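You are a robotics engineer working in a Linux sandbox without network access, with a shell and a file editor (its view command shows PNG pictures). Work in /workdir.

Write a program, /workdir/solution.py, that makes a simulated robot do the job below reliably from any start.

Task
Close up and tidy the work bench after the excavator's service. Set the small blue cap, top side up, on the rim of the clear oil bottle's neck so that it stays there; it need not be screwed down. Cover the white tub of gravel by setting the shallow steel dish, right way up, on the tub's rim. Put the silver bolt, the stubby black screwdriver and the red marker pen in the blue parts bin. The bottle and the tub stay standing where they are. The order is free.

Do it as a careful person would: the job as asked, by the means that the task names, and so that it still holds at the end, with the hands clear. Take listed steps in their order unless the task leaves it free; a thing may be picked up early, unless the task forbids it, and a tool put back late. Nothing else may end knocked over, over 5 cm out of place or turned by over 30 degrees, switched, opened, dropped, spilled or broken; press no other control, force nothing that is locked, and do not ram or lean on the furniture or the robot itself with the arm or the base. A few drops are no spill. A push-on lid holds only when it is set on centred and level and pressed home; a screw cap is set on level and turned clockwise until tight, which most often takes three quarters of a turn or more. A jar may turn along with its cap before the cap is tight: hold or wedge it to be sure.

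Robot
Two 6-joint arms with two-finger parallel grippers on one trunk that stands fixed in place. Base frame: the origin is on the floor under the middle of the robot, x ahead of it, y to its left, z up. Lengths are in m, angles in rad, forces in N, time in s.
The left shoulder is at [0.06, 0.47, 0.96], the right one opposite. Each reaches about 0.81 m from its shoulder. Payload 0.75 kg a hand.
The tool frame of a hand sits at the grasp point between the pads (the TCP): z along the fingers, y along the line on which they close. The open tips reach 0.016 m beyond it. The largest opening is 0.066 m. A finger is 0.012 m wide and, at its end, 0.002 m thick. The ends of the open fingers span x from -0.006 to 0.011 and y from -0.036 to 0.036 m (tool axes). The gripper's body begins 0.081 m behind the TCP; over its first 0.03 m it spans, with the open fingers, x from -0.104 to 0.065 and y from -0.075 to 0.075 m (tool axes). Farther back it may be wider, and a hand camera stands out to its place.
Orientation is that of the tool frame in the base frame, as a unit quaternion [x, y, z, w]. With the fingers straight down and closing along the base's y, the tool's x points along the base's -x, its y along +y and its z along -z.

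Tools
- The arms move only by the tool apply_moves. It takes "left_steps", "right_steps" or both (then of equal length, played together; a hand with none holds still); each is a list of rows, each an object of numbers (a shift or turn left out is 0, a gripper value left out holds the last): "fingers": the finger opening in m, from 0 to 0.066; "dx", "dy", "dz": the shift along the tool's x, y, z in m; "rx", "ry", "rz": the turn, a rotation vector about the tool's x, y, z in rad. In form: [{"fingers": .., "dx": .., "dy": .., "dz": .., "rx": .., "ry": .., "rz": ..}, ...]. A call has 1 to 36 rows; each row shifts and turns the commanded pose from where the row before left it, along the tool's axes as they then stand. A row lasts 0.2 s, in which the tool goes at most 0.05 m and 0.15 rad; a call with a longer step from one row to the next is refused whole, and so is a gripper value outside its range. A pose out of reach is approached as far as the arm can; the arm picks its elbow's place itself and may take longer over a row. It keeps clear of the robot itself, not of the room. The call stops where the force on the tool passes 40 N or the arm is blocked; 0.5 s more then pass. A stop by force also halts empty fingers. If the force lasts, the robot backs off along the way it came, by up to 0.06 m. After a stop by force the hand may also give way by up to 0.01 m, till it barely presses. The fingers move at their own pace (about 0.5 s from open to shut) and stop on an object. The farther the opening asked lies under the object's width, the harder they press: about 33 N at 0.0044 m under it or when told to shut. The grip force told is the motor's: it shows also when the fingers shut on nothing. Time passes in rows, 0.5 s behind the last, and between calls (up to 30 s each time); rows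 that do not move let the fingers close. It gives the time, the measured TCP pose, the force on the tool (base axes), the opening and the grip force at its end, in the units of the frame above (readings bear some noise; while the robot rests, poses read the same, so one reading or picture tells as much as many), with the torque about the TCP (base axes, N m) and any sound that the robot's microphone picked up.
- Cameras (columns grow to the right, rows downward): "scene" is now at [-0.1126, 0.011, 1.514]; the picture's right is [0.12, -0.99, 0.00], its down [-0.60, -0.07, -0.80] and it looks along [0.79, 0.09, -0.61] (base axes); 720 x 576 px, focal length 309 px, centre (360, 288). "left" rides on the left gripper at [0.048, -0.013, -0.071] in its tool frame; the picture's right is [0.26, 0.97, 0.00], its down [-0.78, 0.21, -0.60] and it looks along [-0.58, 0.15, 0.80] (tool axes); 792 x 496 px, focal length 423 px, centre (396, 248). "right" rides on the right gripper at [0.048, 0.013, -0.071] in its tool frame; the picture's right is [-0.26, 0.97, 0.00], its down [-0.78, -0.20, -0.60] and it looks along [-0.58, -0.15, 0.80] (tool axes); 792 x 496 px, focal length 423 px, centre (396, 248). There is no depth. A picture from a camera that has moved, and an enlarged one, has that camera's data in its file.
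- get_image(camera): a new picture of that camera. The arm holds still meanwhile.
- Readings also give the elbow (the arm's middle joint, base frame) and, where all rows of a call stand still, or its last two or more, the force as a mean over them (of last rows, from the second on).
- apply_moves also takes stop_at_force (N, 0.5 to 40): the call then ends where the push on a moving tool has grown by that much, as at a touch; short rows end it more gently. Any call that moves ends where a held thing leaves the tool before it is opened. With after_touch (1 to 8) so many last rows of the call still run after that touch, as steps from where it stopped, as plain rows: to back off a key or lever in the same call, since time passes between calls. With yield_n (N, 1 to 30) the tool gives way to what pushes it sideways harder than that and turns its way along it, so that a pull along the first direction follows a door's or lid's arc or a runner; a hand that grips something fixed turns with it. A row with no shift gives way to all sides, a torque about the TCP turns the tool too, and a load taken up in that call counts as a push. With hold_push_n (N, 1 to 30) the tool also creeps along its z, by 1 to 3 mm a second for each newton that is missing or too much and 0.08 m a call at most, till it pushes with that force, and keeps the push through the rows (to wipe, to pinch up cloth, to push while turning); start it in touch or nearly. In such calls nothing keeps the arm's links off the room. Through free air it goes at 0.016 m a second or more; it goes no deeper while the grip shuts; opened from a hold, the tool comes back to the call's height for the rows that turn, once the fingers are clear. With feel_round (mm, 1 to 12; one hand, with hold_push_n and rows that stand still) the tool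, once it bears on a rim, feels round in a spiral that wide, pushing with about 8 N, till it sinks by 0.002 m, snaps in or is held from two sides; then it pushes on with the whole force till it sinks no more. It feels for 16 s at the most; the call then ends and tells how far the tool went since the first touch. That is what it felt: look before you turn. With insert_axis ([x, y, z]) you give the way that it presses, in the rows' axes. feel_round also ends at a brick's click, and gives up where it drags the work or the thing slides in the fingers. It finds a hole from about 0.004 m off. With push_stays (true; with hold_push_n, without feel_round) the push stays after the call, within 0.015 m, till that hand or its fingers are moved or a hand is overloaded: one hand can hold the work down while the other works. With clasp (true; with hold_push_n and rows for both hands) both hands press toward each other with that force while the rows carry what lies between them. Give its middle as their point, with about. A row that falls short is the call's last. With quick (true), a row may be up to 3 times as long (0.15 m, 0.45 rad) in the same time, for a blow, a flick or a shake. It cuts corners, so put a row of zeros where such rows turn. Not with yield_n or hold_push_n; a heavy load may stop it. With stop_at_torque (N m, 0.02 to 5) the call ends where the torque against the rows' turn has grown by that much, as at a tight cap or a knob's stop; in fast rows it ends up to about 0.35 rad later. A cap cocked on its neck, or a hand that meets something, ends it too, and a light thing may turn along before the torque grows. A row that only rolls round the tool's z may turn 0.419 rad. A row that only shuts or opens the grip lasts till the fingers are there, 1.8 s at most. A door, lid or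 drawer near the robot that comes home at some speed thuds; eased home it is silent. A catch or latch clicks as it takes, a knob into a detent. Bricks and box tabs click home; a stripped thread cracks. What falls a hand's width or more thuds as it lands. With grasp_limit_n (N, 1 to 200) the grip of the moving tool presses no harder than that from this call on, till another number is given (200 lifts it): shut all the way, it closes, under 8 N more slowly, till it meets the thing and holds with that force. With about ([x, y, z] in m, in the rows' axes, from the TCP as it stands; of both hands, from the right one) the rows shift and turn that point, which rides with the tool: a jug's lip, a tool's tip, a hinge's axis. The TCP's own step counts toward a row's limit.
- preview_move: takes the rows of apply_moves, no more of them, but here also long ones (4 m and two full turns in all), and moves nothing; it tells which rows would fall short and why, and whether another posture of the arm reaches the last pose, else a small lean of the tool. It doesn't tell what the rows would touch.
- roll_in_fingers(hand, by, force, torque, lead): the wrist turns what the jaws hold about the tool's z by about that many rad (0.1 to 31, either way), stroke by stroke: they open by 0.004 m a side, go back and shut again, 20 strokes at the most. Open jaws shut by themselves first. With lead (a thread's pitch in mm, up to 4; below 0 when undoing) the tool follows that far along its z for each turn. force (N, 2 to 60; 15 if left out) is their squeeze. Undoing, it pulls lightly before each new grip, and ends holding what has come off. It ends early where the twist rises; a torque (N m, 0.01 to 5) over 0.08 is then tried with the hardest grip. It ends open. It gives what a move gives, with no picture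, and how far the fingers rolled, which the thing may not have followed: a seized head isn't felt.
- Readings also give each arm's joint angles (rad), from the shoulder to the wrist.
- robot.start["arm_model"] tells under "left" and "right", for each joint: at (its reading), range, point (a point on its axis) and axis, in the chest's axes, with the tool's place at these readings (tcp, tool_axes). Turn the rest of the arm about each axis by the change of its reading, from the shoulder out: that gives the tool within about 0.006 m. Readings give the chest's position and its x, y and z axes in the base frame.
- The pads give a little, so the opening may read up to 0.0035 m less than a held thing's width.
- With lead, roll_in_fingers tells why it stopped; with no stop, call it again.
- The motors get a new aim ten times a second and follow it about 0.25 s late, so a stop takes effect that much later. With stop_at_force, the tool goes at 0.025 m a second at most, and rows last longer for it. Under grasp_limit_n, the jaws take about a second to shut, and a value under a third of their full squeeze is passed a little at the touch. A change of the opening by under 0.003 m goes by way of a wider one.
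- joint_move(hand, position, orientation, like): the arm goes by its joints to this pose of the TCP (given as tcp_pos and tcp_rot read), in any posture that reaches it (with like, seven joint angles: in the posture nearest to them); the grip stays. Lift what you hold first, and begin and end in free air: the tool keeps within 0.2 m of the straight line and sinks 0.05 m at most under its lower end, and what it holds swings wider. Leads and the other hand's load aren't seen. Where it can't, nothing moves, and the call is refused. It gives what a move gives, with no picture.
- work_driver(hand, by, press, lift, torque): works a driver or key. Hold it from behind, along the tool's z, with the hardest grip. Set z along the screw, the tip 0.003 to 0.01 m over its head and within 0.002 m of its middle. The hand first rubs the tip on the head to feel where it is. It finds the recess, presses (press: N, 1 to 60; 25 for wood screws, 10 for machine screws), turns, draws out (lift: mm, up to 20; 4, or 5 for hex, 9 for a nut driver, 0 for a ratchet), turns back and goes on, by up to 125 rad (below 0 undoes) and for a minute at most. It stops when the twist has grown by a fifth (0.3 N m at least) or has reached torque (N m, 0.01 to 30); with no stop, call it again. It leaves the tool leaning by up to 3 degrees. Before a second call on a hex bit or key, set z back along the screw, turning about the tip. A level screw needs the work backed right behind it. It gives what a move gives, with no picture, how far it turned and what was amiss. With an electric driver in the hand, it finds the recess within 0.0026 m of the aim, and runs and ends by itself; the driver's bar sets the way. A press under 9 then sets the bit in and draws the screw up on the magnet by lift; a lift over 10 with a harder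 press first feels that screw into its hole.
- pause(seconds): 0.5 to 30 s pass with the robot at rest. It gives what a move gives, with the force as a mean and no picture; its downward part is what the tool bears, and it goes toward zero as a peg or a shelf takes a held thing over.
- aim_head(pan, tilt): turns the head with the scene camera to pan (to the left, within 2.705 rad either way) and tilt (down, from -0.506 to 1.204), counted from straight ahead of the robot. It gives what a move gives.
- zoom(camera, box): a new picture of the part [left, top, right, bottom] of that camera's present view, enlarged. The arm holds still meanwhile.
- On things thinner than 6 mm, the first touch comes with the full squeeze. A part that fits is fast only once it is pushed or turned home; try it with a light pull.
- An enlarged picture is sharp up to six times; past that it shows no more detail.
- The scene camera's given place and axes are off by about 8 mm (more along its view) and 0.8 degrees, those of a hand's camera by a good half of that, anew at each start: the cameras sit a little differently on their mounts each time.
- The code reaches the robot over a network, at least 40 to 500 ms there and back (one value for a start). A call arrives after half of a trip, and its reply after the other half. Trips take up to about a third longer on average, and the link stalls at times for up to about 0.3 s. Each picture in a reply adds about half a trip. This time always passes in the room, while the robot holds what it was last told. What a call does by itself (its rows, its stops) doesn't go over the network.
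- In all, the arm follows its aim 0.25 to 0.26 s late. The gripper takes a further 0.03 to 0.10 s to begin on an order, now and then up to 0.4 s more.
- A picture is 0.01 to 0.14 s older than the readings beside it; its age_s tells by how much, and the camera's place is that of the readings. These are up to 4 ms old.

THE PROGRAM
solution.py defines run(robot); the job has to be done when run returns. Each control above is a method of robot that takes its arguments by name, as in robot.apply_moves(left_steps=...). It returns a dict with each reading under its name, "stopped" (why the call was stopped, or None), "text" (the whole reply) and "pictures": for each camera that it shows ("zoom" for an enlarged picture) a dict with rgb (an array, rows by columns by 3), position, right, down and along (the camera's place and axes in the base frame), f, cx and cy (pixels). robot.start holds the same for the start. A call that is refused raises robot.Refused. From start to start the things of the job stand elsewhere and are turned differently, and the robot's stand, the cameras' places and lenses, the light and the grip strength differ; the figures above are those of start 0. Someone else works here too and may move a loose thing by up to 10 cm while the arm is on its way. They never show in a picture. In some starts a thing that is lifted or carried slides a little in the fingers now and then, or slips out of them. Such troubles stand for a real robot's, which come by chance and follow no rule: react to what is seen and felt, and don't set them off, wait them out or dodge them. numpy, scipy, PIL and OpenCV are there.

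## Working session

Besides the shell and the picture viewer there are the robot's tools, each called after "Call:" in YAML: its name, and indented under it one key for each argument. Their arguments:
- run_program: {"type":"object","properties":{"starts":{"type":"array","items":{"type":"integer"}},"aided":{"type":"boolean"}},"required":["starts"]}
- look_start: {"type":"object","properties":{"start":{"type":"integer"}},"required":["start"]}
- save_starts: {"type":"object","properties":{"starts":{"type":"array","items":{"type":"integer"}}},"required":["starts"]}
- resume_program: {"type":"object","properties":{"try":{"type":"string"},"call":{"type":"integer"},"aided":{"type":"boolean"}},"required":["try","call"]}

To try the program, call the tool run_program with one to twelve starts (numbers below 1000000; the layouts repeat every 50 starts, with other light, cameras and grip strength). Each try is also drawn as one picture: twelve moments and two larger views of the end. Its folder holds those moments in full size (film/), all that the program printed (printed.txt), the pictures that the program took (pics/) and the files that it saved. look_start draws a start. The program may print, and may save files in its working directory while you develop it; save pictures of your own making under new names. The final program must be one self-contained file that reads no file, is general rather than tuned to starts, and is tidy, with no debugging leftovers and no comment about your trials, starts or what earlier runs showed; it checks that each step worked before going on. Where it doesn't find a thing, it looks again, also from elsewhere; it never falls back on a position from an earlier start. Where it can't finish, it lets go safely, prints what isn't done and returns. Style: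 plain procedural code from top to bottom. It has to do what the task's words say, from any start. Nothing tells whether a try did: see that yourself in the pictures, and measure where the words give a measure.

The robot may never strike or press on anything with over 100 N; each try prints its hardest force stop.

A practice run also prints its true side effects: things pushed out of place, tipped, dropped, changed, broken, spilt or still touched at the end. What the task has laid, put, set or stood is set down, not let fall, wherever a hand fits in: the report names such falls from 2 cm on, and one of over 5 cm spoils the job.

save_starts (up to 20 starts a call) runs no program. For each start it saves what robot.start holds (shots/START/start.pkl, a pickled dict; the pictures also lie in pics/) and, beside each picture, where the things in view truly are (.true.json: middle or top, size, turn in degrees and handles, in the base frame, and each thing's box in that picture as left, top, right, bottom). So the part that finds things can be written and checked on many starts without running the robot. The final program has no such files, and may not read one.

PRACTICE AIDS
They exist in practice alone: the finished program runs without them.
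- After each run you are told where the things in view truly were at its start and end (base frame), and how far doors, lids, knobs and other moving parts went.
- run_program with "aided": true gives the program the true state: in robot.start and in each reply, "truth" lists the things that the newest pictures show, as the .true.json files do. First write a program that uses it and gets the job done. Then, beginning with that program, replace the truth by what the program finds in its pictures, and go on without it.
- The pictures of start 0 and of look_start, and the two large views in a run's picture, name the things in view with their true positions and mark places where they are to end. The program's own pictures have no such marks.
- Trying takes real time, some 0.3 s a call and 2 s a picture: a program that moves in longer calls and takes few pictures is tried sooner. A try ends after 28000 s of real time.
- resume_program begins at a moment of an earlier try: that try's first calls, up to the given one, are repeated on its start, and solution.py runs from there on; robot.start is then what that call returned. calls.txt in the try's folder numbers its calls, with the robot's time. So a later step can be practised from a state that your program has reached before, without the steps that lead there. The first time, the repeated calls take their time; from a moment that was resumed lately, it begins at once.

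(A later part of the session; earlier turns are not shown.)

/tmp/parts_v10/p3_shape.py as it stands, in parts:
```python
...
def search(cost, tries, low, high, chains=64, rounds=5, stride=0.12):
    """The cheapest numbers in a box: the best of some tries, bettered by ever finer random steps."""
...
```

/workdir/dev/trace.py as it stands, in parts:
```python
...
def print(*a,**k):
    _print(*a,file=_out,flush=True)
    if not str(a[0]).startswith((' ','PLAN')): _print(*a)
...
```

Call:
run_program:
  starts: [152,202,252,302,169,182,188,200,201,203,160,161]
  aided: true

```text
start 152: the program ran to its end; ended at 583 s after 335 calls; force stops 0; side effects: marker pen was let fall 3 cm into its place; picture: runs/031_start152/film.png
truly, at the start (base frame, m): lid middle [0.54, -0.5, 0.908], turned -90.0 degrees; bottle of hydraulic oil middle [0.405, -0.352, 0.994], turned -82.0 degrees; steel parts dish middle [0.62, -0.04, 0.921], turned -90.0 degrees; tub of model gravel middle [0.515, -0.214, 0.943], turned 100.0 degrees; marker pen middle [0.381, 0.328, 0.909], turned -110.0 degrees; parts bin middle [0.67, 0.18, 0.962], turned -5.0 degrees; stubby screwdriver middle [0.423, 0.043, 0.916], turned 178.0 degrees; bolt middle [0.401, -0.139, 0.909], turned 128.0 degrees; kitchen scale tare button middle [0.634, 0.355, 0.919], slid to -0.0 (shut 0.0, open 0.002)
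truly, at the end (base frame, m): lid middle [0.406, -0.352, 1.086], turned -68.0 degrees; bottle of hydraulic oil middle [0.406, -0.352, 0.994], turned -82.0 degrees; steel parts dish middle [0.514, -0.215, 0.996], turned -103.0 degrees; tub of model gravel middle [0.515, -0.214, 0.943], turned 100.0 degrees; marker pen middle [0.634, 0.191, 0.912], turned -1.0 degrees; parts bin middle [0.633, 0.181, 0.962], turned -4.0 degrees; stubby screwdriver middle [0.636, 0.158, 0.92], turned 175.0 degrees; bolt middle [0.64, 0.219, 0.911], turned 173.0 degrees; kitchen scale tare button middle [0.634, 0.355, 0.919], slid to -0.0 (shut 0.0, open 0.002)
truly, parts that move: kitchen scale tare button slides from 0 (shut) to 2 (open) mm: -0 at the start, -0 to -0 on the way, -0 at the end; left bench drawer slides from 0 (shut) to 340 (open) mm: 0 at the start, 0 to 0 on the way, 0 at the end; right bench drawer slides from 0 (shut) to 340 (open) mm: 0 at the start, 0 to 0 on the way, 0 at the end; oil flow dial turns from -120 (shut) to 120 (open) degrees: 0 at the start, 0 to 0 on the way, 0 at the end; right stick sideways turns from 0 (shut) to 25 (open) degrees: -0 at the start, -0 to -0 on the way, -0 at the end; right stick turns from 0 (shut) to 25 (open) degrees: 0 at the start, 0 to 0 on the way, 0 at the end; transmitter power switch slides from -12 (shut) to 0 (open) mm: -0 at the start, -0 to -0 on the way, -0 at the end; degreaser spray trigger turns from 0 (shut) to 20 (open) degrees: -0 at the start, -0 to -0 on the way, -0 at the end
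Starting over: the marker is not where it was.
All done.

start 202: the program ran to its end; ended at 601 s after 371 calls; force stops 0; side effects: none; picture: runs/031_start202/film.png
truly, at the start (base frame, m): lid middle [0.54, -0.5, 0.908], turned -90.0 degrees; bottle of hydraulic oil middle [0.405, -0.352, 0.994], turned -82.0 degrees; steel parts dish middle [0.62, -0.04, 0.921], turned -90.0 degrees; tub of model gravel middle [0.515, -0.214, 0.943], turned 100.0 degrees; marker pen middle [0.381, 0.328, 0.909], turned -110.0 degrees; parts bin middle [0.67, 0.18, 0.962], turned -5.0 degrees; stubby screwdriver middle [0.423, 0.043, 0.916], turned 178.0 degrees; bolt middle [0.401, -0.139, 0.909], turned 128.0 degrees; kitchen scale tare button middle [0.634, 0.355, 0.919], slid to -0.0 (shut 0.0, open 0.002)
truly, at the end (base frame, m): lid middle [0.405, -0.352, 1.086], turned -67.0 degrees; bottle of hydraulic oil middle [0.405, -0.352, 0.994], turned -82.0 degrees; steel parts dish middle [0.514, -0.214, 0.996], turned -101.0 degrees; tub of model gravel middle [0.515, -0.214, 0.943], turned 100.0 degrees; marker pen middle [0.633, 0.201, 0.914], turned 23.0 degrees; parts bin middle [0.636, 0.18, 0.962], turned -5.0 degrees; stubby screwdriver middle [0.647, 0.156, 0.92], turned 177.0 degrees; bolt middle [0.674, 0.192, 0.91], turned -150.0 degrees; kitchen scale tare button middle [0.634, 0.355, 0.919], slid to -0.0 (shut 0.0, open 0.002)
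truly, parts that move: kitchen scale tare button slides from 0 (shut) to 2 (open) mm: -0 at the start, -0 to -0 on the way, -0 at the end; left bench drawer slides from 0 (shut) to 340 (open) mm: 0 at the start, 0 to 0 on the way, 0 at the end; right bench drawer slides from 0 (shut) to 340 (open) mm: 0 at the start, 0 to 0 on the way, 0 at the end; oil flow dial turns from -120 (shut) to 120 (open) degrees: 0 at the start, 0 to 0 on the way, 0 at the end; right stick sideways turns from 0 (shut) to 25 (open) degrees: -0 at the start, -0 to -0 on the way, -0 at the end; right track lever turns from 0 (shut) to 25 (open) degrees: 0 at the start, 0 to 0 on the way, 0 at the end; degreaser spray trigger turns from 0 (shut) to 20 (open) degrees: -0 at the start, -0 to -0 on the way, -0 at the end; charger start key slides from 0 (shut) to 2 (open) mm: -0 at the start, -0 to -0 on the way, -0 at the end
Starting over: the marker has slipped out of the fingers.
Starting over: the bolt has slipped out of the fingers.
All done.

start 252: the program ran to its end; ended at 505 s after 348 calls; force stops 0; side effects: none; picture: runs/031_start252/film.png
truly, at the start (base frame, m): lid middle [0.54, -0.5, 0.908], turned -90.0 degrees; bottle of hydraulic oil middle [0.405, -0.352, 0.994], turned -82.0 degrees; steel parts dish middle [0.62, -0.04, 0.921], turned -90.0 degrees; tub of model gravel middle [0.515, -0.214, 0.943], turned 100.0 degrees; marker pen middle [0.381, 0.328, 0.909], turned -110.0 degrees; parts bin middle [0.67, 0.18, 0.962], turned -5.0 degrees; stubby screwdriver middle [0.423, 0.043, 0.916], turned 178.0 degrees; bolt middle [0.401, -0.139, 0.909], turned 128.0 degrees; kitchen scale tare button middle [0.634, 0.355, 0.919], slid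 to -0.0 (shut 0.0, open 0.002); right bench drawer middle [0.518, -0.37, 0.789], slid to 0.0 (shut 0.0, open 0.34)
truly, at the end (base frame, m): lid middle [0.405, -0.352, 1.086], turned -55.0 degrees; bottle of hydraulic oil middle [0.405, -0.352, 0.994], turned -82.0 degrees; steel parts dish middle [0.517, -0.208, 0.996], turned -94.0 degrees; tub of model gravel middle [0.515, -0.214, 0.943], turned 100.0 degrees; marker pen middle [0.633, 0.196, 0.914], turned 16.0 degrees; parts bin middle [0.632, 0.187, 0.962], turned -4.0 degrees; stubby screwdriver middle [0.652, 0.163, 0.92], turned -171.0 degrees; bolt middle [0.636, 0.228, 0.911], turned 179.0 degrees; kitchen scale tare button middle [0.634, 0.355, 0.919], slid to -0.0 (shut 0.0, open 0.002)
truly, parts that move: kitchen scale tare button slides from 0 (shut) to 2 (open) mm: -0 at the start, -0 to -0 on the way, -0 at the end; right bench drawer slides from 0 (shut) to 340 (open) mm: 0 at the start, 0 to 0 on the way, 0 at the end; left bench drawer slides from 0 (shut) to 340 (open) mm: 0 at the start, 0 to 0 on the way, 0 at the end; right stick sideways turns from 0 (shut) to 25 (open) degrees: -0 at the start, -0 to -0 on the way, -0 at the end; left stick sideways turns from 0 (shut) to 25 (open) degrees: -0 at the start, -0 to -0 on the way, -0 at the end; degreaser spray trigger turns from 0 (shut) to 20 (open) degrees: -0 at the start, -0 to -0 on the way, -0 at the end
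Starting over: the bolt has slipped out of the fingers.
All done.

start 302: the program ran to its end; ended at 508 s after 362 calls; force stops 0; side effects: marker pen was let fall 3 cm into its place; picture: runs/031_start302/film.png
truly, at the start (base frame, m): lid middle [0.54, -0.5, 0.908], turned -90.0 degrees; bottle of hydraulic oil middle [0.405, -0.352, 0.994], turned -82.0 degrees; steel parts dish middle [0.62, -0.04, 0.921], turned -90.0 degrees; tub of model gravel middle [0.515, -0.214, 0.943], turned 100.0 degrees; marker pen middle [0.381, 0.328, 0.909], turned -110.0 degrees; parts bin middle [0.67, 0.18, 0.962], turned -5.0 degrees; stubby screwdriver middle [0.423, 0.043, 0.916], turned 178.0 degrees; bolt middle [0.401, -0.139, 0.909], turned 128.0 degrees; kitchen scale tare button middle [0.634, 0.355, 0.919], slid to -0.0 (shut 0.0, open 0.002); right bench drawer middle [0.518, -0.37, 0.789], slid to 0.0 (shut 0.0, open 0.34)
truly, at the end (base frame, m): lid middle [0.406, -0.352, 1.086], turned -64.0 degrees; bottle of hydraulic oil middle [0.406, -0.352, 0.994], turned -82.0 degrees; steel parts dish middle [0.513, -0.214, 0.996], turned -100.0 degrees; tub of model gravel middle [0.515, -0.214, 0.943], turned 100.0 degrees; marker pen middle [0.633, 0.199, 0.914], turned 13.0 degrees; parts bin middle [0.634, 0.181, 0.962], turned -5.0 degrees; stubby screwdriver middle [0.639, 0.153, 0.92], turned 164.0 degrees; bolt middle [0.658, 0.187, 0.91], turned -175.0 degrees; kitchen scale tare button middle [0.634, 0.355, 0.919], slid to -0.0 (shut 0.0, open 0.002)
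truly, parts that move: kitchen scale tare button slides from 0 (shut) to 2 (open) mm: -0 at the start, -0 to -0 on the way, -0 at the end; right bench drawer slides from 0 (shut) to 340 (open) mm: 0 at the start, 0 to 0 on the way, 0 at the end; left bench drawer slides from 0 (shut) to 340 (open) mm: 0 at the start, 0 to 0 on the way, 0 at the end; oil flow dial turns from -120 (shut) to 120 (open) degrees: 0 at the start, 0 to 0 on the way, 0 at the end; right stick sideways turns from 0 (shut) to 25 (open) degrees: -0 at the start, -0 to -0 on the way, -0 at the end; left stick sideways turns from 0 (shut) to 25 (open) degrees: -0 at the start, -0 to -0 on the way, -0 at the end; degreaser spray trigger turns from 0 (shut) to 20 (open) degrees: -0 at the start, -0 to -0 on the way, -0 at the end; charger start key slides from 0 (shut) to 2 (open) mm: -0 at the start, -0 to -0 on the way, -0 at the end
Starting over: the bolt has slipped out of the fingers.
All done.

start 169: the program ran to its end; ended at 475 s after 336 calls; force stops 0; side effects: none; picture: runs/031_start169/film.png
truly, at the start (base frame, m): lid middle [0.54, -0.4, 0.908], turned -90.0 degrees; bottle of hydraulic oil middle [0.576, -0.252, 0.994], turned -12.0 degrees; steel parts dish middle [0.646, 0.05, 0.921], turned -92.0 degrees; tub of model gravel middle [0.45, 0.0, 0.943], turned 95.0 degrees; marker pen middle [0.526, 0.554, 0.909], turned 150.0 degrees; parts bin middle [0.534, 0.281, 0.962], turned -78.0 degrees; stubby screwdriver middle [0.394, 0.12, 0.916], turned 165.0 degrees; bolt middle [0.507, 0.15, 0.909], turned 163.0 degrees
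truly, at the end (base frame, m): lid middle [0.576, -0.252, 1.086], turned -75.0 degrees; bottle of hydraulic oil middle [0.576, -0.252, 0.994], turned -12.0 degrees; steel parts dish middle [0.449, 0.003, 0.996], turned -78.0 degrees; tub of model gravel middle [0.45, 0.0, 0.943], turned 95.0 degrees; marker pen middle [0.55, 0.313, 0.913], turned -40.0 degrees; parts bin middle [0.527, 0.31, 0.962], turned -77.0 degrees; stubby screwdriver middle [0.487, 0.313, 0.92], turned 102.0 degrees; bolt middle [0.535, 0.297, 0.913], turned 123.0 degrees
truly, parts that move: kitchen scale tare button slides from 0 (shut) to 2 (open) mm: -0 at the start, -0 to -0 on the way, -0 at the end; left bench drawer slides from 0 (shut) to 340 (open) mm: 0 at the start, 0 to 0 on the way, 0 at the end; charger start key slides from 0 (shut) to 2 (open) mm: -0 at the start, -0 to -0 on the way, -0 at the end; right bench drawer slides from 0 (shut) to 340 (open) mm: 0 at the start, 0 to 0 on the way, 0 at the end; oil flow dial turns from -120 (shut) to 120 (open) degrees: 0 at the start, 0 to 0 on the way, 0 at the end; transmitter power switch slides from -12 (shut) to 0 (open) mm: -0 at the start, -0 to -0 on the way, -0 at the end; right stick sideways turns from 0 (shut) to 25 (open) degrees: -0 at the start, -0 to -0 on the way, -0 at the end; right stick turns from 0 (shut) to 25 (open) degrees: 0 at the start, 0 to 0 on the way, 0 at the end
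Starting over: the marker is not where it was.
All done.

start 182: the program ran to its end; ended at 446 s after 335 calls; force stops 0; side effects: none; picture: runs/031_start182/film.png
truly, at the start (base frame, m): lid middle [0.59, -0.4, 0.908], turned -90.0 degrees; bottle of hydraulic oil middle [0.489, -0.346, 0.994], turned 156.0 degrees; steel parts dish middle [0.68, 0.07, 0.921], turned 76.0 degrees; tub of model gravel middle [0.542, -0.146, 0.943], turned -1.0 degrees; marker pen middle [0.52, 0.47, 0.909], turned -16.0 degrees; parts bin middle [0.521, 0.301, 0.962], turned 69.0 degrees; stubby screwdriver middle [0.426, 0.097, 0.916], turned -101.0 degrees; bolt middle [0.482, -0.013, 0.909], turned 43.0 degrees
truly, at the end (base frame, m): lid middle [0.491, -0.347, 1.086], turned -170.0 degrees; bottle of hydraulic oil middle [0.491, -0.347, 0.994], turned 157.0 degrees; steel parts dish middle [0.542, -0.146, 0.996], turned 65.0 degrees; tub of model gravel middle [0.542, -0.146, 0.943], turned -1.0 degrees; marker pen middle [0.534, 0.3, 0.913], turned 95.0 degrees; parts bin middle [0.521, 0.301, 0.962], turned 69.0 degrees; stubby screwdriver middle [0.568, 0.289, 0.92], turned -120.0 degrees
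truly, parts that move: kitchen scale tare button slides from 0 (shut) to 2 (open) mm: -0 at the start, -0 to -0 on the way, -0 at the end; left bench drawer slides from 0 (shut) to 340 (open) mm: 0 at the start, 0 to 0 on the way, 0 at the end; charger start key slides from 0 (shut) to 2 (open) mm: -0 at the start, -0 to -0 on the way, -0 at the end; right bench drawer slides from 0 (shut) to 340 (open) mm: 0 at the start, 0 to 0 on the way, 0 at the end; oil flow dial turns from -120 (shut) to 120 (open) degrees: 0 at the start, 0 to 0 on the way, 0 at the end; right stick sideways turns from 0 (shut) to 25 (open) degrees: -0 at the start, -0 to -0 on the way, -0 at the end; right stick turns from 0 (shut) to 25 (open) degrees: 0 at the start, 0 to 0 on the way, 0 at the end; right track lever turns from 0 (shut) to 25 (open) degrees: 0 at the start, 0 to 0 on the way, 0 at the end
All done.

start 188: the program ran to its end; ended at 395 s after 294 calls; force stops 6, the hardest at 40 N; side effects: none; picture: runs/031_start188/film.png
truly, at the start (base frame, m): lid middle [0.59, -0.35, 0.908], turned -90.0 degrees; bottle of hydraulic oil middle [0.676, -0.28, 0.994], turned -9.0 degrees; steel parts dish middle [0.67, 0.11, 0.921], turned -90.0 degrees; tub of model gravel middle [0.497, -0.117, 0.943], turned -102.0 degrees; marker pen middle [0.539, 0.505, 0.909], turned -5.0 degrees; parts bin middle [0.674, 0.333, 0.962], turned 112.0 degrees; stubby screwdriver middle [0.45, 0.284, 0.916], turned -64.0 degrees; bolt middle [0.52, 0.082, 0.909], turned 21.0 degrees
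truly, at the end (base frame, m): lid middle [0.676, -0.28, 1.086], turned -164.0 degrees; bottle of hydraulic oil middle [0.676, -0.28, 0.994], turned -9.0 degrees; steel parts dish middle [0.493, -0.111, 0.996], turned -142.0 degrees; tub of model gravel middle [0.497, -0.117, 0.943], turned -102.0 degrees; parts bin middle [0.673, 0.332, 0.962], turned 112.0 degrees; stubby screwdriver middle [0.7, 0.34, 0.92], turned 134.0 degrees
truly, parts that move: kitchen scale tare button slides from 0 (shut) to 2 (open) mm: -0 at the start, -0 to -0 on the way, -0 at the end; left bench drawer slides from 0 (shut) to 340 (open) mm: 0 at the start, 0 to 0 on the way, 0 at the end; charger start key slides from 0 (shut) to 2 (open) mm: -0 at the start, -0 to -0 on the way, -0 at the end; right bench drawer slides from 0 (shut) to 340 (open) mm: 0 at the start, 0 to 0 on the way, 0 at the end; oil flow dial turns from -120 (shut) to 120 (open) degrees: 0 at the start, 0 to 0 on the way, 0 at the end; transmitter power switch slides from -12 (shut) to 0 (open) mm: -0 at the start, -0 to -0 on the way, -0 at the end; right stick sideways turns from 0 (shut) to 25 (open) degrees: -0 at the start, -0 to -0 on the way, -0 at the end; right stick turns from 0 (shut) to 25 (open) degrees: 0 at the start, 0 to 0 on the way, 0 at the end
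All done.

start 200: the program ran to its end; ended at 452 s after 288 calls; force stops 0; side effects: none; picture: runs/031_start200/film.png
truly, at the start (base frame, m): lid middle [0.54, -0.4, 0.908], turned -90.0 degrees; bottle of hydraulic oil middle [0.448, -0.296, 0.994], turned 173.0 degrees; steel parts dish middle [0.652, 0.054, 0.921], turned -89.0 degrees; tub of model gravel middle [0.409, -0.094, 0.943], turned -33.0 degrees; marker pen middle [0.444, 0.399, 0.909], turned 176.0 degrees; parts bin middle [0.457, 0.252, 0.962], turned 91.0 degrees; stubby screwdriver middle [0.472, 0.115, 0.916], turned -47.0 degrees; bolt middle [0.413, 0.034, 0.909], turned 6.0 degrees; kitchen scale tare button middle [0.634, 0.455, 0.919], slid to -0.0 (shut 0.0, open 0.002)
truly, at the end (base frame, m): lid middle [0.452, -0.3, 1.086], turned -119.0 degrees; bottle of hydraulic oil middle [0.452, -0.3, 0.994], turned 173.0 degrees; steel parts dish middle [0.41, -0.085, 0.996], turned -93.0 degrees; tub of model gravel middle [0.409, -0.093, 0.943], turned -33.0 degrees; marker pen middle [0.474, 0.251, 0.913], turned -61.0 degrees; parts bin middle [0.457, 0.252, 0.962], turned 91.0 degrees; stubby screwdriver middle [0.418, 0.266, 0.92], turned 120.0 degrees; bolt middle [0.522, 0.275, 0.912], turned -86.0 degrees
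truly, parts that move: kitchen scale tare button slides from 0 (shut) to 2 (open) mm: -0 at the start, -0 to -0 on the way, -0 at the end; left bench drawer slides from 0 (shut) to 340 (open) mm: 0 at the start, 0 to 0 on the way, 0 at the end; charger start key slides from 0 (shut) to 2 (open) mm: -0 at the start, -0 to -0 on the way, -0 at the end; right bench drawer slides from 0 (shut) to 340 (open) mm: 0 at the start, 0 to 0 on the way, 0 at the end; oil flow dial turns from -120 (shut) to 120 (open) degrees: 0 at the start, 0 to 0 on the way, 0 at the end; transmitter power switch slides from -12 (shut) to 0 (open) mm: -0 at the start, -0 to -0 on the way, -0 at the end; right stick sideways turns from 0 (shut) to 25 (open) degrees: -0 at the start, -0 to -0 on the way, -0 at the end; right stick turns from 0 (shut) to 25 (open) degrees: 0 at the start, 0 to 0 on the way, 0 at the end
All done.

start 201: the program ran to its end; ended at 410 s after 304 calls; force stops 0; side effects: none; picture: runs/031_start201/film.png
truly, at the start (base frame, m): lid middle [0.49, -0.45, 0.908], turned -90.0 degrees; bottle of hydraulic oil middle [0.603, -0.368, 0.994], turned 33.0 degrees; steel parts dish middle [0.581, 0.005, 0.921], turned 115.0 degrees; tub of model gravel middle [0.408, -0.178, 0.943], turned -103.0 degrees; marker pen middle [0.365, 0.429, 0.909], turned -33.0 degrees; parts bin middle [0.434, 0.236, 0.962], turned 77.0 degrees; stubby screwdriver middle [0.339, 0.068, 0.916], turned -106.0 degrees; bolt middle [0.415, -0.063, 0.909], turned -122.0 degrees; kitchen scale tare button middle [0.584, 0.405, 0.919], slid to -0.0 (shut 0.0, open 0.002); right bench drawer middle [0.468, -0.32, 0.789], slid to 0.0 (shut 0.0, open 0.34);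 kitchen scale middle [0.67, 0.46, 0.909], turned -90.0 degrees
truly, at the end (base frame, m): lid middle [0.603, -0.368, 1.086], turned -87.0 degrees; bottle of hydraulic oil middle [0.603, -0.368, 0.994], turned 33.0 degrees; steel parts dish middle [0.405, -0.173, 0.996], turned 30.0 degrees; tub of model gravel middle [0.408, -0.178, 0.943], turned -103.0 degrees; marker pen middle [0.483, 0.23, 0.913], turned 43.0 degrees; parts bin middle [0.434, 0.236, 0.962], turned 77.0 degrees; stubby screwdriver middle [0.44, 0.24, 0.925], turned -88.0 degrees; bolt middle [0.399, 0.21, 0.912], turned -127.0 degrees
truly, parts that move: kitchen scale tare button slides from 0 (shut) to 2 (open) mm: -0 at the start, -0 to -0 on the way, -0 at the end; right bench drawer slides from 0 (shut) to 340 (open) mm: 0 at the start, 0 to 0 on the way, 0 at the end; left bench drawer slides from 0 (shut) to 340 (open) mm: 0 at the start, 0 to 0 on the way, 0 at the end; charger start key slides from 0 (shut) to 2 (open) mm: -0 at the start, -0 to -0 on the way, -0 at the end; oil flow dial turns from -120 (shut) to 120 (open) degrees: 0 at the start, 0 to 0 on the way, 0 at the end; transmitter power switch slides from -12 (shut) to 0 (open) mm: -0 at the start, -0 to -0 on the way, -0 at the end; right stick sideways turns from 0 (shut) to 25 (open) degrees: -0 at the start, -0 to -0 on the way, -0 at the end; right stick turns from 0 (shut) to 25 (open) degrees: 0 at the start, 0 to 0 on the way, 0 at the end
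All done.

start 203: the program ran to its end; ended at 479 s after 290 calls; force stops 0; side effects: none; picture: runs/031_start203/film.png
truly, at the start (base frame, m): lid middle [0.44, -0.4, 0.908], turned -90.0 degrees; bottle of hydraulic oil middle [0.532, -0.3, 0.994], turned 35.0 degrees; steel parts dish middle [0.52, 0.06, 0.921], turned -90.0 degrees; tub of model gravel middle [0.493, -0.106, 0.943], turned -25.0 degrees; marker pen middle [0.428, 0.427, 0.909], turned -103.0 degrees; parts bin middle [0.388, 0.248, 0.962], turned 94.0 degrees; stubby screwdriver middle [0.365, 0.046, 0.916], turned 59.0 degrees; bolt middle [0.304, -0.029, 0.909], turned 178.0 degrees; kitchen scale tare button middle [0.534, 0.455, 0.919], slid to -0.0 (shut 0.0, open 0.002); kitchen scale middle [0.62, 0.51, 0.909], turned -90.0 degrees; left bench drawer middle [0.418, 0.315, 0.789], slid to 0.0 (shut 0.0, open 0.34); right bench drawer middle [0.418, -0.27, 0.789], slid to 0.0 (shut 0.0, open 0.34)
truly, at the end (base frame, m): lid middle [0.532, -0.301, 1.086], turned -80.0 degrees; bottle of hydraulic oil middle [0.532, -0.301, 0.994], turned 35.0 degrees; steel parts dish middle [0.491, -0.109, 0.996], turned -85.0 degrees; tub of model gravel middle [0.493, -0.106, 0.943], turned -25.0 degrees; marker pen middle [0.426, 0.25, 0.913], turned -58.0 degrees; parts bin middle [0.388, 0.248, 0.962], turned 94.0 degrees; stubby screwdriver middle [0.375, 0.247, 0.92], turned 104.0 degrees; bolt middle [0.332, 0.266, 0.913], turned -71.0 degrees; kitchen scale tare button middle [0.534, 0.455, 0.919], slid to -0.0 (shut 0.0, open 0.002); kitchen scale middle [0.62, 0.51, 0.909], turned -90.0 degrees
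truly, parts that move: kitchen scale tare button slides from 0 (shut) to 2 (open) mm: -0 at the start, -0 to -0 on the way, -0 at the end; left bench drawer slides from 0 (shut) to 340 (open) mm: 0 at the start, 0 to 0 on the way, 0 at the end; right bench drawer slides from 0 (shut) to 340 (open) mm: 0 at the start, 0 to 0 on the way, 0 at the end; charger start key slides from 0 (shut) to 2 (open) mm: -0 at the start, -0 to -0 on the way, -0 at the end; oil flow dial turns from -120 (shut) to 120 (open) degrees: 0 at the start, 0 to 0 on the way, 0 at the end; transmitter power switch slides from -12 (shut) to 0 (open) mm: -0 at the start, -0 to -0 on the way, -0 at the end; right stick turns from 0 (shut) to 25 (open) degrees: 0 at the start, 0 to 0 on the way, 0 at the end; left stick turns from 0 (shut) to 25 (open) degrees: 0 at the start, 0 to 0 on the way, 0 at the end
Starting over: the marker is not where it was.
All done.

start 160: the program ran to its end; ended at 436 s after 324 calls; force stops 0; side effects: none; picture: runs/031_start160/film.png
truly, at the start (base frame, m): lid middle [0.44, -0.4, 0.908], turned -90.0 degrees; bottle of hydraulic oil middle [0.335, -0.212, 0.994], turned 82.0 degrees; steel parts dish middle [0.525, 0.064, 0.921], turned -8.0 degrees; tub of model gravel middle [0.49, -0.13, 0.943], turned -80.0 degrees; marker pen middle [0.33, 0.498, 0.909], turned 151.0 degrees; parts bin middle [0.538, 0.304, 0.962], turned 89.0 degrees; stubby screwdriver middle [0.351, 0.079, 0.916], turned -160.0 degrees; bolt middle [0.335, -0.051, 0.909], turned -90.0 degrees; kitchen scale tare button middle [0.534, 0.455, 0.919], slid to -0.0 (shut 0.0, open 0.002); kitchen scale middle [0.62, 0.51, 0.909], turned -90.0 degrees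; left bench drawer middle [0.418, 0.315, 0.789], slid to 0.0 (shut 0.0, open 0.34); right bench drawer middle [0.418, -0.27, 0.789], slid to 0.0 (shut 0.0, open 0.34)
truly, at the end (base frame, m): lid middle [0.335, -0.211, 1.086], turned -59.0 degrees; bottle of hydraulic oil middle [0.335, -0.211, 0.994], turned 82.0 degrees; steel parts dish middle [0.493, -0.134, 0.996], turned 79.0 degrees; tub of model gravel middle [0.49, -0.13, 0.943], turned -80.0 degrees; marker pen middle [0.548, 0.306, 0.913], turned 53.0 degrees; parts bin middle [0.538, 0.304, 0.962], turned 89.0 degrees; stubby screwdriver middle [0.601, 0.297, 0.92], turned 86.0 degrees; bolt middle [0.512, 0.331, 0.913], turned 80.0 degrees; kitchen scale tare button middle [0.534, 0.455, 0.919], slid to -0.0 (shut 0.0, open 0.002); kitchen scale middle [0.62, 0.51, 0.909], turned -90.0 degrees; left bench drawer middle [0.418, 0.315, 0.789], slid to 0.0 (shut 0.0, open 0.34)
truly, parts that move: kitchen scale tare button slides from 0 (shut) to 2 (open) mm: -0 at the start, -0 to -0 on the way, -0 at the end; left bench drawer slides from 0 (shut) to 340 (open) mm: 0 at the start, 0 to 0 on the way, 0 at the end; right bench drawer slides from 0 (shut) to 340 (open) mm: 0 at the start, 0 to 0 on the way, 0 at the end; charger start key slides from 0 (shut) to 2 (open) mm: -0 at the start, -0 to -0 on the way, -0 at the end; oil flow dial turns from -120 (shut) to 120 (open) degrees: 0 at the start, 0 to 0 on the way, 0 at the end; transmitter power switch slides from -12 (shut) to 0 (open) mm: -0 at the start, -0 to -0 on the way, -0 at the end; right stick turns from 0 (shut) to 25 (open) degrees: 0 at the start, 0 to 0 on the way, 0 at the end; left stick turns from 0 (shut) to 25 (open) degrees: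 0 at the start, 0 to 0 on the way, 0 at the end
All done.

start 161: the program ran to its end; ended at 502 s after 394 calls; force stops 0; side effects: none; picture: runs/031_start161/film.png
truly, at the start (base frame, m): lid middle [0.54, -0.45, 0.908], turned -90.0 degrees; bottle of hydraulic oil middle [0.451, -0.294, 0.994], turned 51.0 degrees; steel parts dish middle [0.62, 0.01, 0.921], turned -90.0 degrees; tub of model gravel middle [0.598, -0.226, 0.943], turned 165.0 degrees; marker pen middle [0.409, 0.33, 0.909], turned 92.0 degrees; parts bin middle [0.57, 0.219, 0.962], turned -73.0 degrees; stubby screwdriver middle [0.41, 0.06, 0.916], turned -178.0 degrees; bolt middle [0.423, -0.062, 0.909], turned -66.0 degrees; kitchen scale tare button middle [0.634, 0.405, 0.919], slid to -0.0 (shut 0.0, open 0.002)
truly, at the end (base frame, m): lid middle [0.454, -0.296, 1.086], turned -68.0 degrees; bottle of hydraulic oil middle [0.454, -0.296, 0.994], turned 49.0 degrees; steel parts dish middle [0.601, -0.229, 0.996], turned -177.0 degrees; tub of model gravel middle [0.597, -0.229, 0.943], turned 166.0 degrees; marker pen middle [0.625, 0.245, 0.912], turned 144.0 degrees; parts bin middle [0.57, 0.219, 0.962], turned -73.0 degrees; stubby screwdriver middle [0.542, 0.212, 0.92], turned 127.0 degrees; bolt middle [0.615, 0.2, 0.913], turned -43.0 degrees
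truly, parts that move: kitchen scale tare button slides from 0 (shut) to 2 (open) mm: -0 at the start, -0 to -0 on the way, -0 at the end; left bench drawer slides from 0 (shut) to 340 (open) mm: 0 at the start, 0 to 0 on the way, 0 at the end; charger start key slides from 0 (shut) to 2 (open) mm: -0 at the start, -0 to -0 on the way, -0 at the end; right bench drawer slides from 0 (shut) to 340 (open) mm: 0 at the start, 0 to 0 on the way, 0 at the end; oil flow dial turns from -120 (shut) to 120 (open) degrees: 0 at the start, 0 to 0 on the way, 0 at the end; left stick turns from 0 (shut) to 25 (open) degrees: 0 at the start, 0 to 0 on the way, 0 at the end; left stick sideways turns from 0 (shut) to 25 (open) degrees: -0 at the start, -0 to -0 on the way, -0 at the end; right stick turns from 0 (shut) to 25 (open) degrees: 0 at the start, 0 to 0 on the way, 0 at the end
Starting over: the left arm was stopped in row 5 (left hand): the held thing left the tool; the commanded pose is now the measured one.
Starting over: the bolt is not where it was.
All done.
```

```bash
cd /workdir && for r in 202 252 302; do echo == $r; grep -B16 -A3 "slipped out" runs/031_start$r/trace.txt | grep -vE " aim |expect" | cut -c1-165; done; echo; grep -E "PLAN|held|ROOM|placing" runs/031_start152/trace.txt | cut -c1-150; grep -B8 -A8 "held thing" runs/031_start161/trace.txt | cut -c1-165
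```

```text
== 202
   154 lower left -1.8 T[marker 0.381 0.328 0.909 yaw -110 tilt 0 @154] 
   161 lower left -2.6 T[marker 0.381 0.328 0.909 yaw -110 tilt 0 @161] 
   165 let go T[bin 0.637 0.178 0.962 yaw -5 tilt 0 @165] 
   165 ROOM marker 21.7 True T[bin 0.637 0.178 0.962 yaw -5 tilt 0 @165]
   176 survey ['dish', 'cap'] missing [] cpu 99 MB 501 t 301.4
PLAN 176 marker left bin 16.8 [ 0.46  0.56  0.01 -0.05  0.02 -0.01  0.01  1.73 -0.16 -0.47  0.    0.  ] T[marker 0.381 0.328 0.909 yaw -110 tilt 0 @176]
   185 lower left 0.6 T[marker 0.381 0.328 0.909 yaw -110 tilt 0 @185] 
   190 lower left -0.2 T[marker 0.381 0.328 0.909 yaw -110 tilt 0 @190] 
   192 gap 0.0 T[marker 0.373 0.325 0.908 yaw -107 tilt 49 @192]
Starting over: the marker has slipped out of the fingers.
   194 let go T[marker 0.372 0.326 0.908 yaw -107 tilt 54 @194] T[bin 0.637 0.178 0.962 yaw -5 tilt 0 @194]
   203 find marker 1 None err [-6.2  3.8  1. ] yaw -0 tilt 0/54 0.79/1.00/0.8* | 0.58/1.00/0.9 | 0.42/0.96/0.0
--
   278 lower left -1.8 T[screwdriver 0.647 0.163 0.930 yaw -179 tilt 30 @278] T[bin 0.637 0.178 0.962 yaw -5 tilt 0 @278]
   280 let go T[screwdriver 0.647 0.156 0.920 yaw -180 tilt 0 @280] T[bin 0.636 0.180 0.962 yaw -5 tilt 0 @280]
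   285 find marker 1 left err [-9.   3.5 -1. ] yaw 0 tilt 0/36 0.74/1.00/0.0* | 0.74/1.00/0.0* | 0.62/1.00/0.0
   285 find screwdriver 1 left err [-8.6  3.9  0.1] yaw -1 tilt 1/0 0.86/1.00/0.0* | 0.86/1.00/0.0* | 0.45/1.00/0.0
   295 survey ['marker', 'screwdriver', 'dish', 'cap'] missing [] cpu 124 MB 501 t 485.1
PLAN 295 bolt left bin 8.8 [-0.49  0.87 -0.84  0.4  -0.01 -0.02  0.03 -1.54  0.07 -0.29  0.01  0.  ] T[bolt 0.401 -0.139 0.909 yaw 128 tilt 0 @295]
   305 lower left -1.7 T[bolt 0.401 -0.139 0.909 yaw 128 tilt 0 @305] 
   311 lower left 0.5 T[bolt 0.401 -0.139 0.909 yaw 128 tilt 0 @311] 
   313 gap 0.0003 T[bolt 0.368 -0.150 0.906 yaw 96 tilt 120 @313]
Starting over: the bolt has slipped out of the fingers.
   315 let go T[bolt 0.368 -0.150 0.906 yaw 96 tilt 120 @315] T[bin 0.636 0.180 0.962 yaw -5 tilt 0 @315]
   325 find bolt 1 None err [-9.3  4.2  0.5] yaw 5 tilt 0/120 0.77/1.00/1.0* | 0.68/1.00/1.0* | 0.64/1.00/0.5
== 252
   260 find marker 1 left err [-3.7  0.8 -1. ] yaw 0 tilt 0/72 0.74/1.00/0.0* | 0.72/1.00/0.0* | 0.66/1.00/0.0*
   260 find screwdriver 1 left err [-3.6  0.6  0.6] yaw 0 tilt 0/22 0.84/1.00/0.0* | 0.84/1.00/0.0* | 0.75/1.00/0.0*
   269 survey ['marker', 'screwdriver', 'dish', 'cap'] missing [] cpu 121 MB 517 t 392.6
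PLAN 269 bolt left bin 15.6 [ 0.31  0.39 -0.71  0.93 -0.01  0.08  0.02 -1.4   0.34 -0.37  0.01  0.  ] T[bolt 0.401 -0.139 0.909 yaw 128 tilt 0 @269]
   279 lower left -0.7 T[bolt 0.401 -0.139 0.909 yaw 128 tilt 0 @279] 
   283 lower left 0.7 T[bolt 0.401 -0.139 0.909 yaw 128 tilt 0 @283] 
   285 held bolt err [-4.3  2.6 -2.6] yaw -0 tilt 4/4 gap 0.0083
   285 placing [ 0.07   0.033 -2.088  0.142  0.062  0.017] fall 18
   !! call 286 stopped in row 7 (left hand): the held thing left the tool; the commanded pose is now the measured one []
   286 gap 0.0001 T[bolt 0.359 -0.167 0.908 yaw 106 tilt 60 @286]
Starting over: the bolt has slipped out of the fingers.
   288 let go T[bolt 0.359 -0.167 0.908 yaw 106 tilt 60 @288] T[bin 0.635 0.186 0.962 yaw -4 tilt 0 @288]
   298 find bolt 1 None err [-4.2  3.  -1.5] yaw -1 tilt 0/60 0.78/1.00/0.8* | 0.68/1.00/0.8* | 0.59/1.00/0.7*
== 302
   275 lower left 0.5 T[screwdriver 0.654 0.157 0.938 yaw 169 tilt 31 @275] T[bin 0.634 0.181 0.962 yaw -5 tilt 0 @275]
   277 let go T[screwdriver 0.638 0.153 0.920 yaw 168 tilt 0 @277] T[bin 0.634 0.181 0.962 yaw -5 tilt 0 @277]
   282 find marker 1 left err [-3.2  1.5  0. ] yaw -0 tilt 0/18 0.70/1.00/0.0* | 0.67/1.00/0.0* | 0.58/1.00/0.0
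   282 find screwdriver 1 left err [-3.1  2.5  0.7] yaw -1 tilt 1/0 0.86/1.00/0.0* | 0.86/1.00/0.0* | 0.56/1.00/0.0*
   292 survey ['marker', 'screwdriver', 'dish', 'cap'] missing [] cpu 107 MB 532 t 409.2
PLAN 292 bolt left bin 12.4 [ 0.14  0.19 -0.72 -0.54 -0.01  0.    0.03 -1.32  0.37 -0.22  0.02  0.  ] T[bolt 0.401 -0.139 0.909 yaw 128 tilt 0 @292]
   302 lower left 0.1 T[bolt 0.401 -0.139 0.909 yaw 128 tilt 0 @302] 
   306 lower left -0.3 T[bolt 0.401 -0.139 0.909 yaw 128 tilt 0 @306] 
   308 miss 13
   308 gap 0.0 T[bolt 0.423 -0.095 0.909 yaw 167 tilt 26 @308]
Starting over: the bolt has slipped out of the fingers.
   310 miss 14
   310 let go T[bolt 0.423 -0.099 0.909 yaw 167 tilt 0 @310] T[bin 0.634 0.181 0.962 yaw -5 tilt 0 @310]

PLAN 42 marker left bin 25.1 [ 0.59  0.34  0.01 -0.02  0.02 -0.01  0.    1.65 -0.17 -0.53  0.    0.  ] T[marker 0.381 0.328 0.909 yaw -110 tilt 0 @42]
PLAN 42 screwdriver left bin 24.5 [-0.22 -0.02 -0.1   0.68 -0.03 -0.   -0.   -1.52  0.06  0.62  0.01  0.  ] T[screwdriver 0.423 0.043 0.916 yaw 178 ti
PLAN 42 bolt left bin 34.6 [-0.15 -0.02  0.59  0.82 -0.   -0.03  0.01 -1.56 -0.18 -0.09  0.02  0.  ] T[bolt 0.401 -0.139 0.909 yaw 128 tilt 0 @42]
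PLAN 42 dish right tub 3.8 [ 0.38 -0.49 -0.62  0.31  0.    0.    0.   -0.21  0.    0.    0.    0.  ] T[dish 0.620 -0.040 0.921 yaw -90 tilt 0 @42]
PLAN 93 cap right bottle 0.2 [ 0.98  0.12 -0.25 -0.32  0.    0.    0.    0.39  0.    0.    0.    0.  ] T[cap 0.540 -0.500 0.908 yaw -90 tilt 0 @93]
PLAN 154 marker left bin 23.7 [ 0.49  0.46  0.02  0.01  0.02 -0.01  0.    1.65 -0.17 -0.53  0.    0.  ] T[marker 0.381 0.328 0.909 yaw -110 tilt 0 @15
PLAN 154 marker left bin 82.4 [-0.37  1.    0.4   0.78 -0.01 -0.04 -0.01  0.91  0.15 -0.11  0.03  0.  ] T[marker 0.381 0.328 0.909 yaw -110 tilt 0 @15
PLAN 154 marker left bin 16.6 [ 0.38  0.37 -0.05 -0.11  0.02 -0.01  0.01  1.84 -0.22 -0.45  0.    0.  ] T[marker 0.381 0.328 0.909 yaw -110 tilt 0 @15
   169 ROOM marker 23.7 True T[bin 0.636 0.180 0.962 yaw -5 tilt 0 @169]
PLAN 179 marker left bin 17.9 [ 0.39  0.41 -0.01  0.41  0.01 -0.02  0.    1.67 -0.02 -0.48  0.    0.  ] T[marker 0.381 0.328 0.909 yaw -110 tilt 0 @17
PLAN 192 marker left bin 20.8 [ 0.44  0.42 -0.    0.44  0.01 -0.02  0.    1.62 -0.07 -0.48  0.    0.  ] T[marker 0.426 0.411 0.909 yaw -108 tilt 0 @19
   206 held marker err [-0.6  3.7  0.3] yaw 0 tilt 1/1 gap 0.0156
   206 placing [-0.016  0.005  1.636 -0.098 -0.479  0.002] fall 32
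   209 held marker err [-2.4  4.1 -0.2] yaw 0 tilt 39/40 gap 0.0155
PLAN 235 screwdriver left bin 8.9 [ 0.17  0.09 -0.76  0.71 -0.03  0.03  0.01 -1.57  0.34 -0.3   0.01  0.  ] T[screwdriver 0.423 0.043 0.916 yaw 178 ti
   252 held screwdriver err [-6.1  2.6 -1.4] yaw -0 tilt 4/0 gap 0.0355
   252 placing [ 0.026  0.008 -1.556  0.324 -0.291  0.009] fall 11
   255 held screwdriver err [-5.4  3.2  0.6] yaw 1 tilt 23/23 gap 0.0355
PLAN 284 bolt left bin 16.0 [ 0.26 -0.45  0.62  0.79 -0.   -0.02 -0.   -1.55 -0.19 -0.23  0.02  0.  ] T[bolt 0.401 -0.139 0.909 yaw 128 tilt 0 @284]
   299 held bolt err [-2.1  5.  -2.8] yaw -0 tilt 3/4 gap 0.0087
   299 placing [-0.025 -0.003 -1.56  -0.183 -0.234  0.015] fall 23
   302 held bolt err [-4.2  3.9 -1.6] yaw -0 tilt 6/9 gap 0.0087
    91 survey ['marker'] missing [] cpu 36 MB 505 t 139.6
PLAN 91 screwdriver left bin 0.7 [-0.35  0.04 -0.12 -0.08 -0.03  0.02  0.   -1.31 -0.07  0.12  0.    0.  ] T[screwdriver 0.410 0.060 0.916 yaw -178 tilt 0 @91]
    95 expect screwdriver left sc 0.82 sh 0.66 there err [-0.6 -6.  -1.1] yaw -0 tilt 5/0
    96 aim [-0.6 -0.2] above 39.5
    98 lower left -1.4 T[screwdriver 0.410 0.060 0.916 yaw -178 tilt 0 @98] 
    98 aim [0.4 0.8] above 6.6
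    99 expect screwdriver left sc 0.75 sh 0.56 there err [ 1.7 -5.5  0.4] yaw -1 tilt 1/0
   101 lower left -0.2 T[screwdriver 0.410 0.060 0.916 yaw -178 tilt 0 @101] 
   !! call 103 stopped in row 5 (left hand): the held thing left the tool; the commanded pose is now the measured one []
Starting over: the left arm was stopped in row 5 (left hand): the held thing left the tool; the commanded pose is now the measured one.
   105 let go T[screwdriver 0.403 0.056 0.916 yaw -179 tilt 0 @105] T[bin 0.570 0.219 0.962 yaw -73 tilt 0 @105]
   116 find screwdriver 1 None err [-0.6 -4.8 -0.9] yaw -0 tilt 5/0 0.87/1.00/1.0* | 0.45/1.00/0.5 | 0.41/1.00/0.4
   116 survey ['marker'] missing [] cpu 44 MB 505 t 170.3
PLAN 116 screwdriver left bin 1.4 [ 0.46  0.58 -0.48  0.06 -0.03  0.03  0.   -1.18  0.03 -0.2   0.    0.  ] T[screwdriver 0.403 0.056 0.916 yaw -179 tilt 0 @116]
   119 expect screwdriver left sc 0.80 sh 0.68 there err [-1.5 -5.5 -0.3] yaw -0 tilt 2/0
   120 aim [ 0.4 -0.3] above 38.1
   125 lower left 0.0 T[screwdriver 0.403 0.056 0.916 yaw -179 tilt 0 @125] 
   126 aim [ 0.5 -0.9] above 4.6
```

```bash
cd /workdir && cat > dev/slips.py <<'E'
import glob,re,sys,numpy as np
rows=[]
for f in sorted(glob.glob('/workdir/runs/*/trace.txt')):
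    run=f.split('/')[-2]
    if run[:3]<'018' or run[:3] in('025','026','027'): continue
    cur=None
    for l in open(f):
        m=re.match(r'PLAN (\d+) (\w+) (\w+) (\w+) (\S+) \[(.*?)\] T\[\w+ (\S+) (\S+)',l)
        if m: cur=dict(run=run,k=int(m[1]),name=m[2],hand=m[3],goal=m[4],n=np.array(m[6].split(),float),d=np.hypot(float(m[7])-.06,float(m[8])-(.47 if m[3]=='left' else -.47)),held=0,slip=0,seen=0)
        elif cur:
            if re.search(r' (held|load) '+cur['name'],l): cur['held']+=1
            if 'slipped out' in l or 'held thing left' in l: cur['slip']=1
            if (cur['held'] or cur['slip']) and not cur['seen']: cur['seen']=1; rows.append(cur)
pm=lambda x:np.sign(x)*max(2*abs(x)-1,0)
for name in ('marker','screwdriver','bolt','dish','cap'):
    R=[r for r in rows if r['name']==name]; print(name,len(R),sum(r['slip'] for r in R))
    for r in R:
        if r['slip']: print('   ',r['run'],r['k'],r['goal'],'skew %.2f pitch %.2f bank %.2f along %.2f d %.2f'%(pm(r['n'][0]),r['n'][2],pm(r['n'][3]),r['n'][4],r['d']),'checks passed',r['held'])
    for lab,c in (('far',lambda r:r['d']>.66),('pitch<-.6',lambda r:r['n'][2]<-.6),('pitch>.6',lambda r:r['n'][2]>.6),('bank',lambda r:abs(r['n'][3])>.7)):
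        Q=[r for r in R if c(r)]; print('  ',lab,len(Q),sum(r['slip'] for r in Q),end=';')
    print()
E
python3 dev/slips.py
```

```text
marker 117 4
    028_start117 41 bin skew 0.00 pitch -0.27 bank -0.14 along -0.01 d 0.36 checks passed 1
    028_start118 42 bin skew 0.00 pitch -0.00 bank 0.16 along -0.01 d 0.28 checks passed 1
    028_start121 55 bin skew 0.00 pitch 0.13 bank -0.00 along 0.02 d 0.51 checks passed 0
    031_start202 176 bin skew 0.00 pitch 0.01 bank -0.00 along 0.02 d 0.35 checks passed 0
   far 0 0;   pitch<-.6 1 0;   pitch>.6 0 0;   bank 13 0;
screwdriver 126 8
    021_start64 91 bin skew 0.00 pitch 0.08 bank 0.00 along -0.03 d 0.49 checks passed 1
    023_start87 101 bin skew 0.00 pitch -0.28 bank -0.98 along -0.02 d 0.68 checks passed 1
    028_start117 131 bin skew -0.00 pitch 0.27 bank 0.54 along -0.03 d 0.53 checks passed 1
    028_start117 159 bin skew -0.00 pitch -0.10 bank -0.68 along -0.02 d 0.57 checks passed 1
    028_start117 395 bin skew 0.00 pitch 0.65 bank -0.56 along -0.03 d 0.65 checks passed 0
    028_start118 120 bin skew -0.00 pitch -0.18 bank -0.00 along -0.02 d 0.37 checks passed 0
    030_start134 93 bin skew -0.00 pitch -0.25 bank -0.00 along -0.02 d 0.44 checks passed 0
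    031_start161 91 bin skew -0.00 pitch -0.12 bank -0.00 along -0.03 d 0.54 checks passed 0
   far 4 1;   pitch<-.6 9 0;   pitch>.6 2 1;   bank 22 4;
bolt 121 4
    029_start131 136 bin skew -0.00 pitch -0.26 bank 0.00 along -0.00 d 0.53 checks passed 1
    031_start202 295 bin skew -0.00 pitch -0.84 bank 0.00 along -0.01 d 0.70 checks passed 0
    031_start252 269 bin skew 0.00 pitch -0.71 bank 0.86 along -0.01 d 0.70 checks passed 1
    031_start302 292 bin skew 0.00 pitch -0.72 bank -0.08 along -0.01 d 0.70 checks passed 0
   far 17 3;   pitch<-.6 16 3;   pitch>.6 4 0;   bank 35 1;
dish 137 1
    024_start107 200 tub skew 0.00 pitch 0.70 bank 0.00 along 0.00 d 0.61 checks passed 1
   far 86 0;   pitch<-.6 17 0;   pitch>.6 52 1;   bank 42 0;
cap 114 0
   far 0 0;   pitch<-.6 10 0;   pitch>.6 0 0;   bank 31 0;
```

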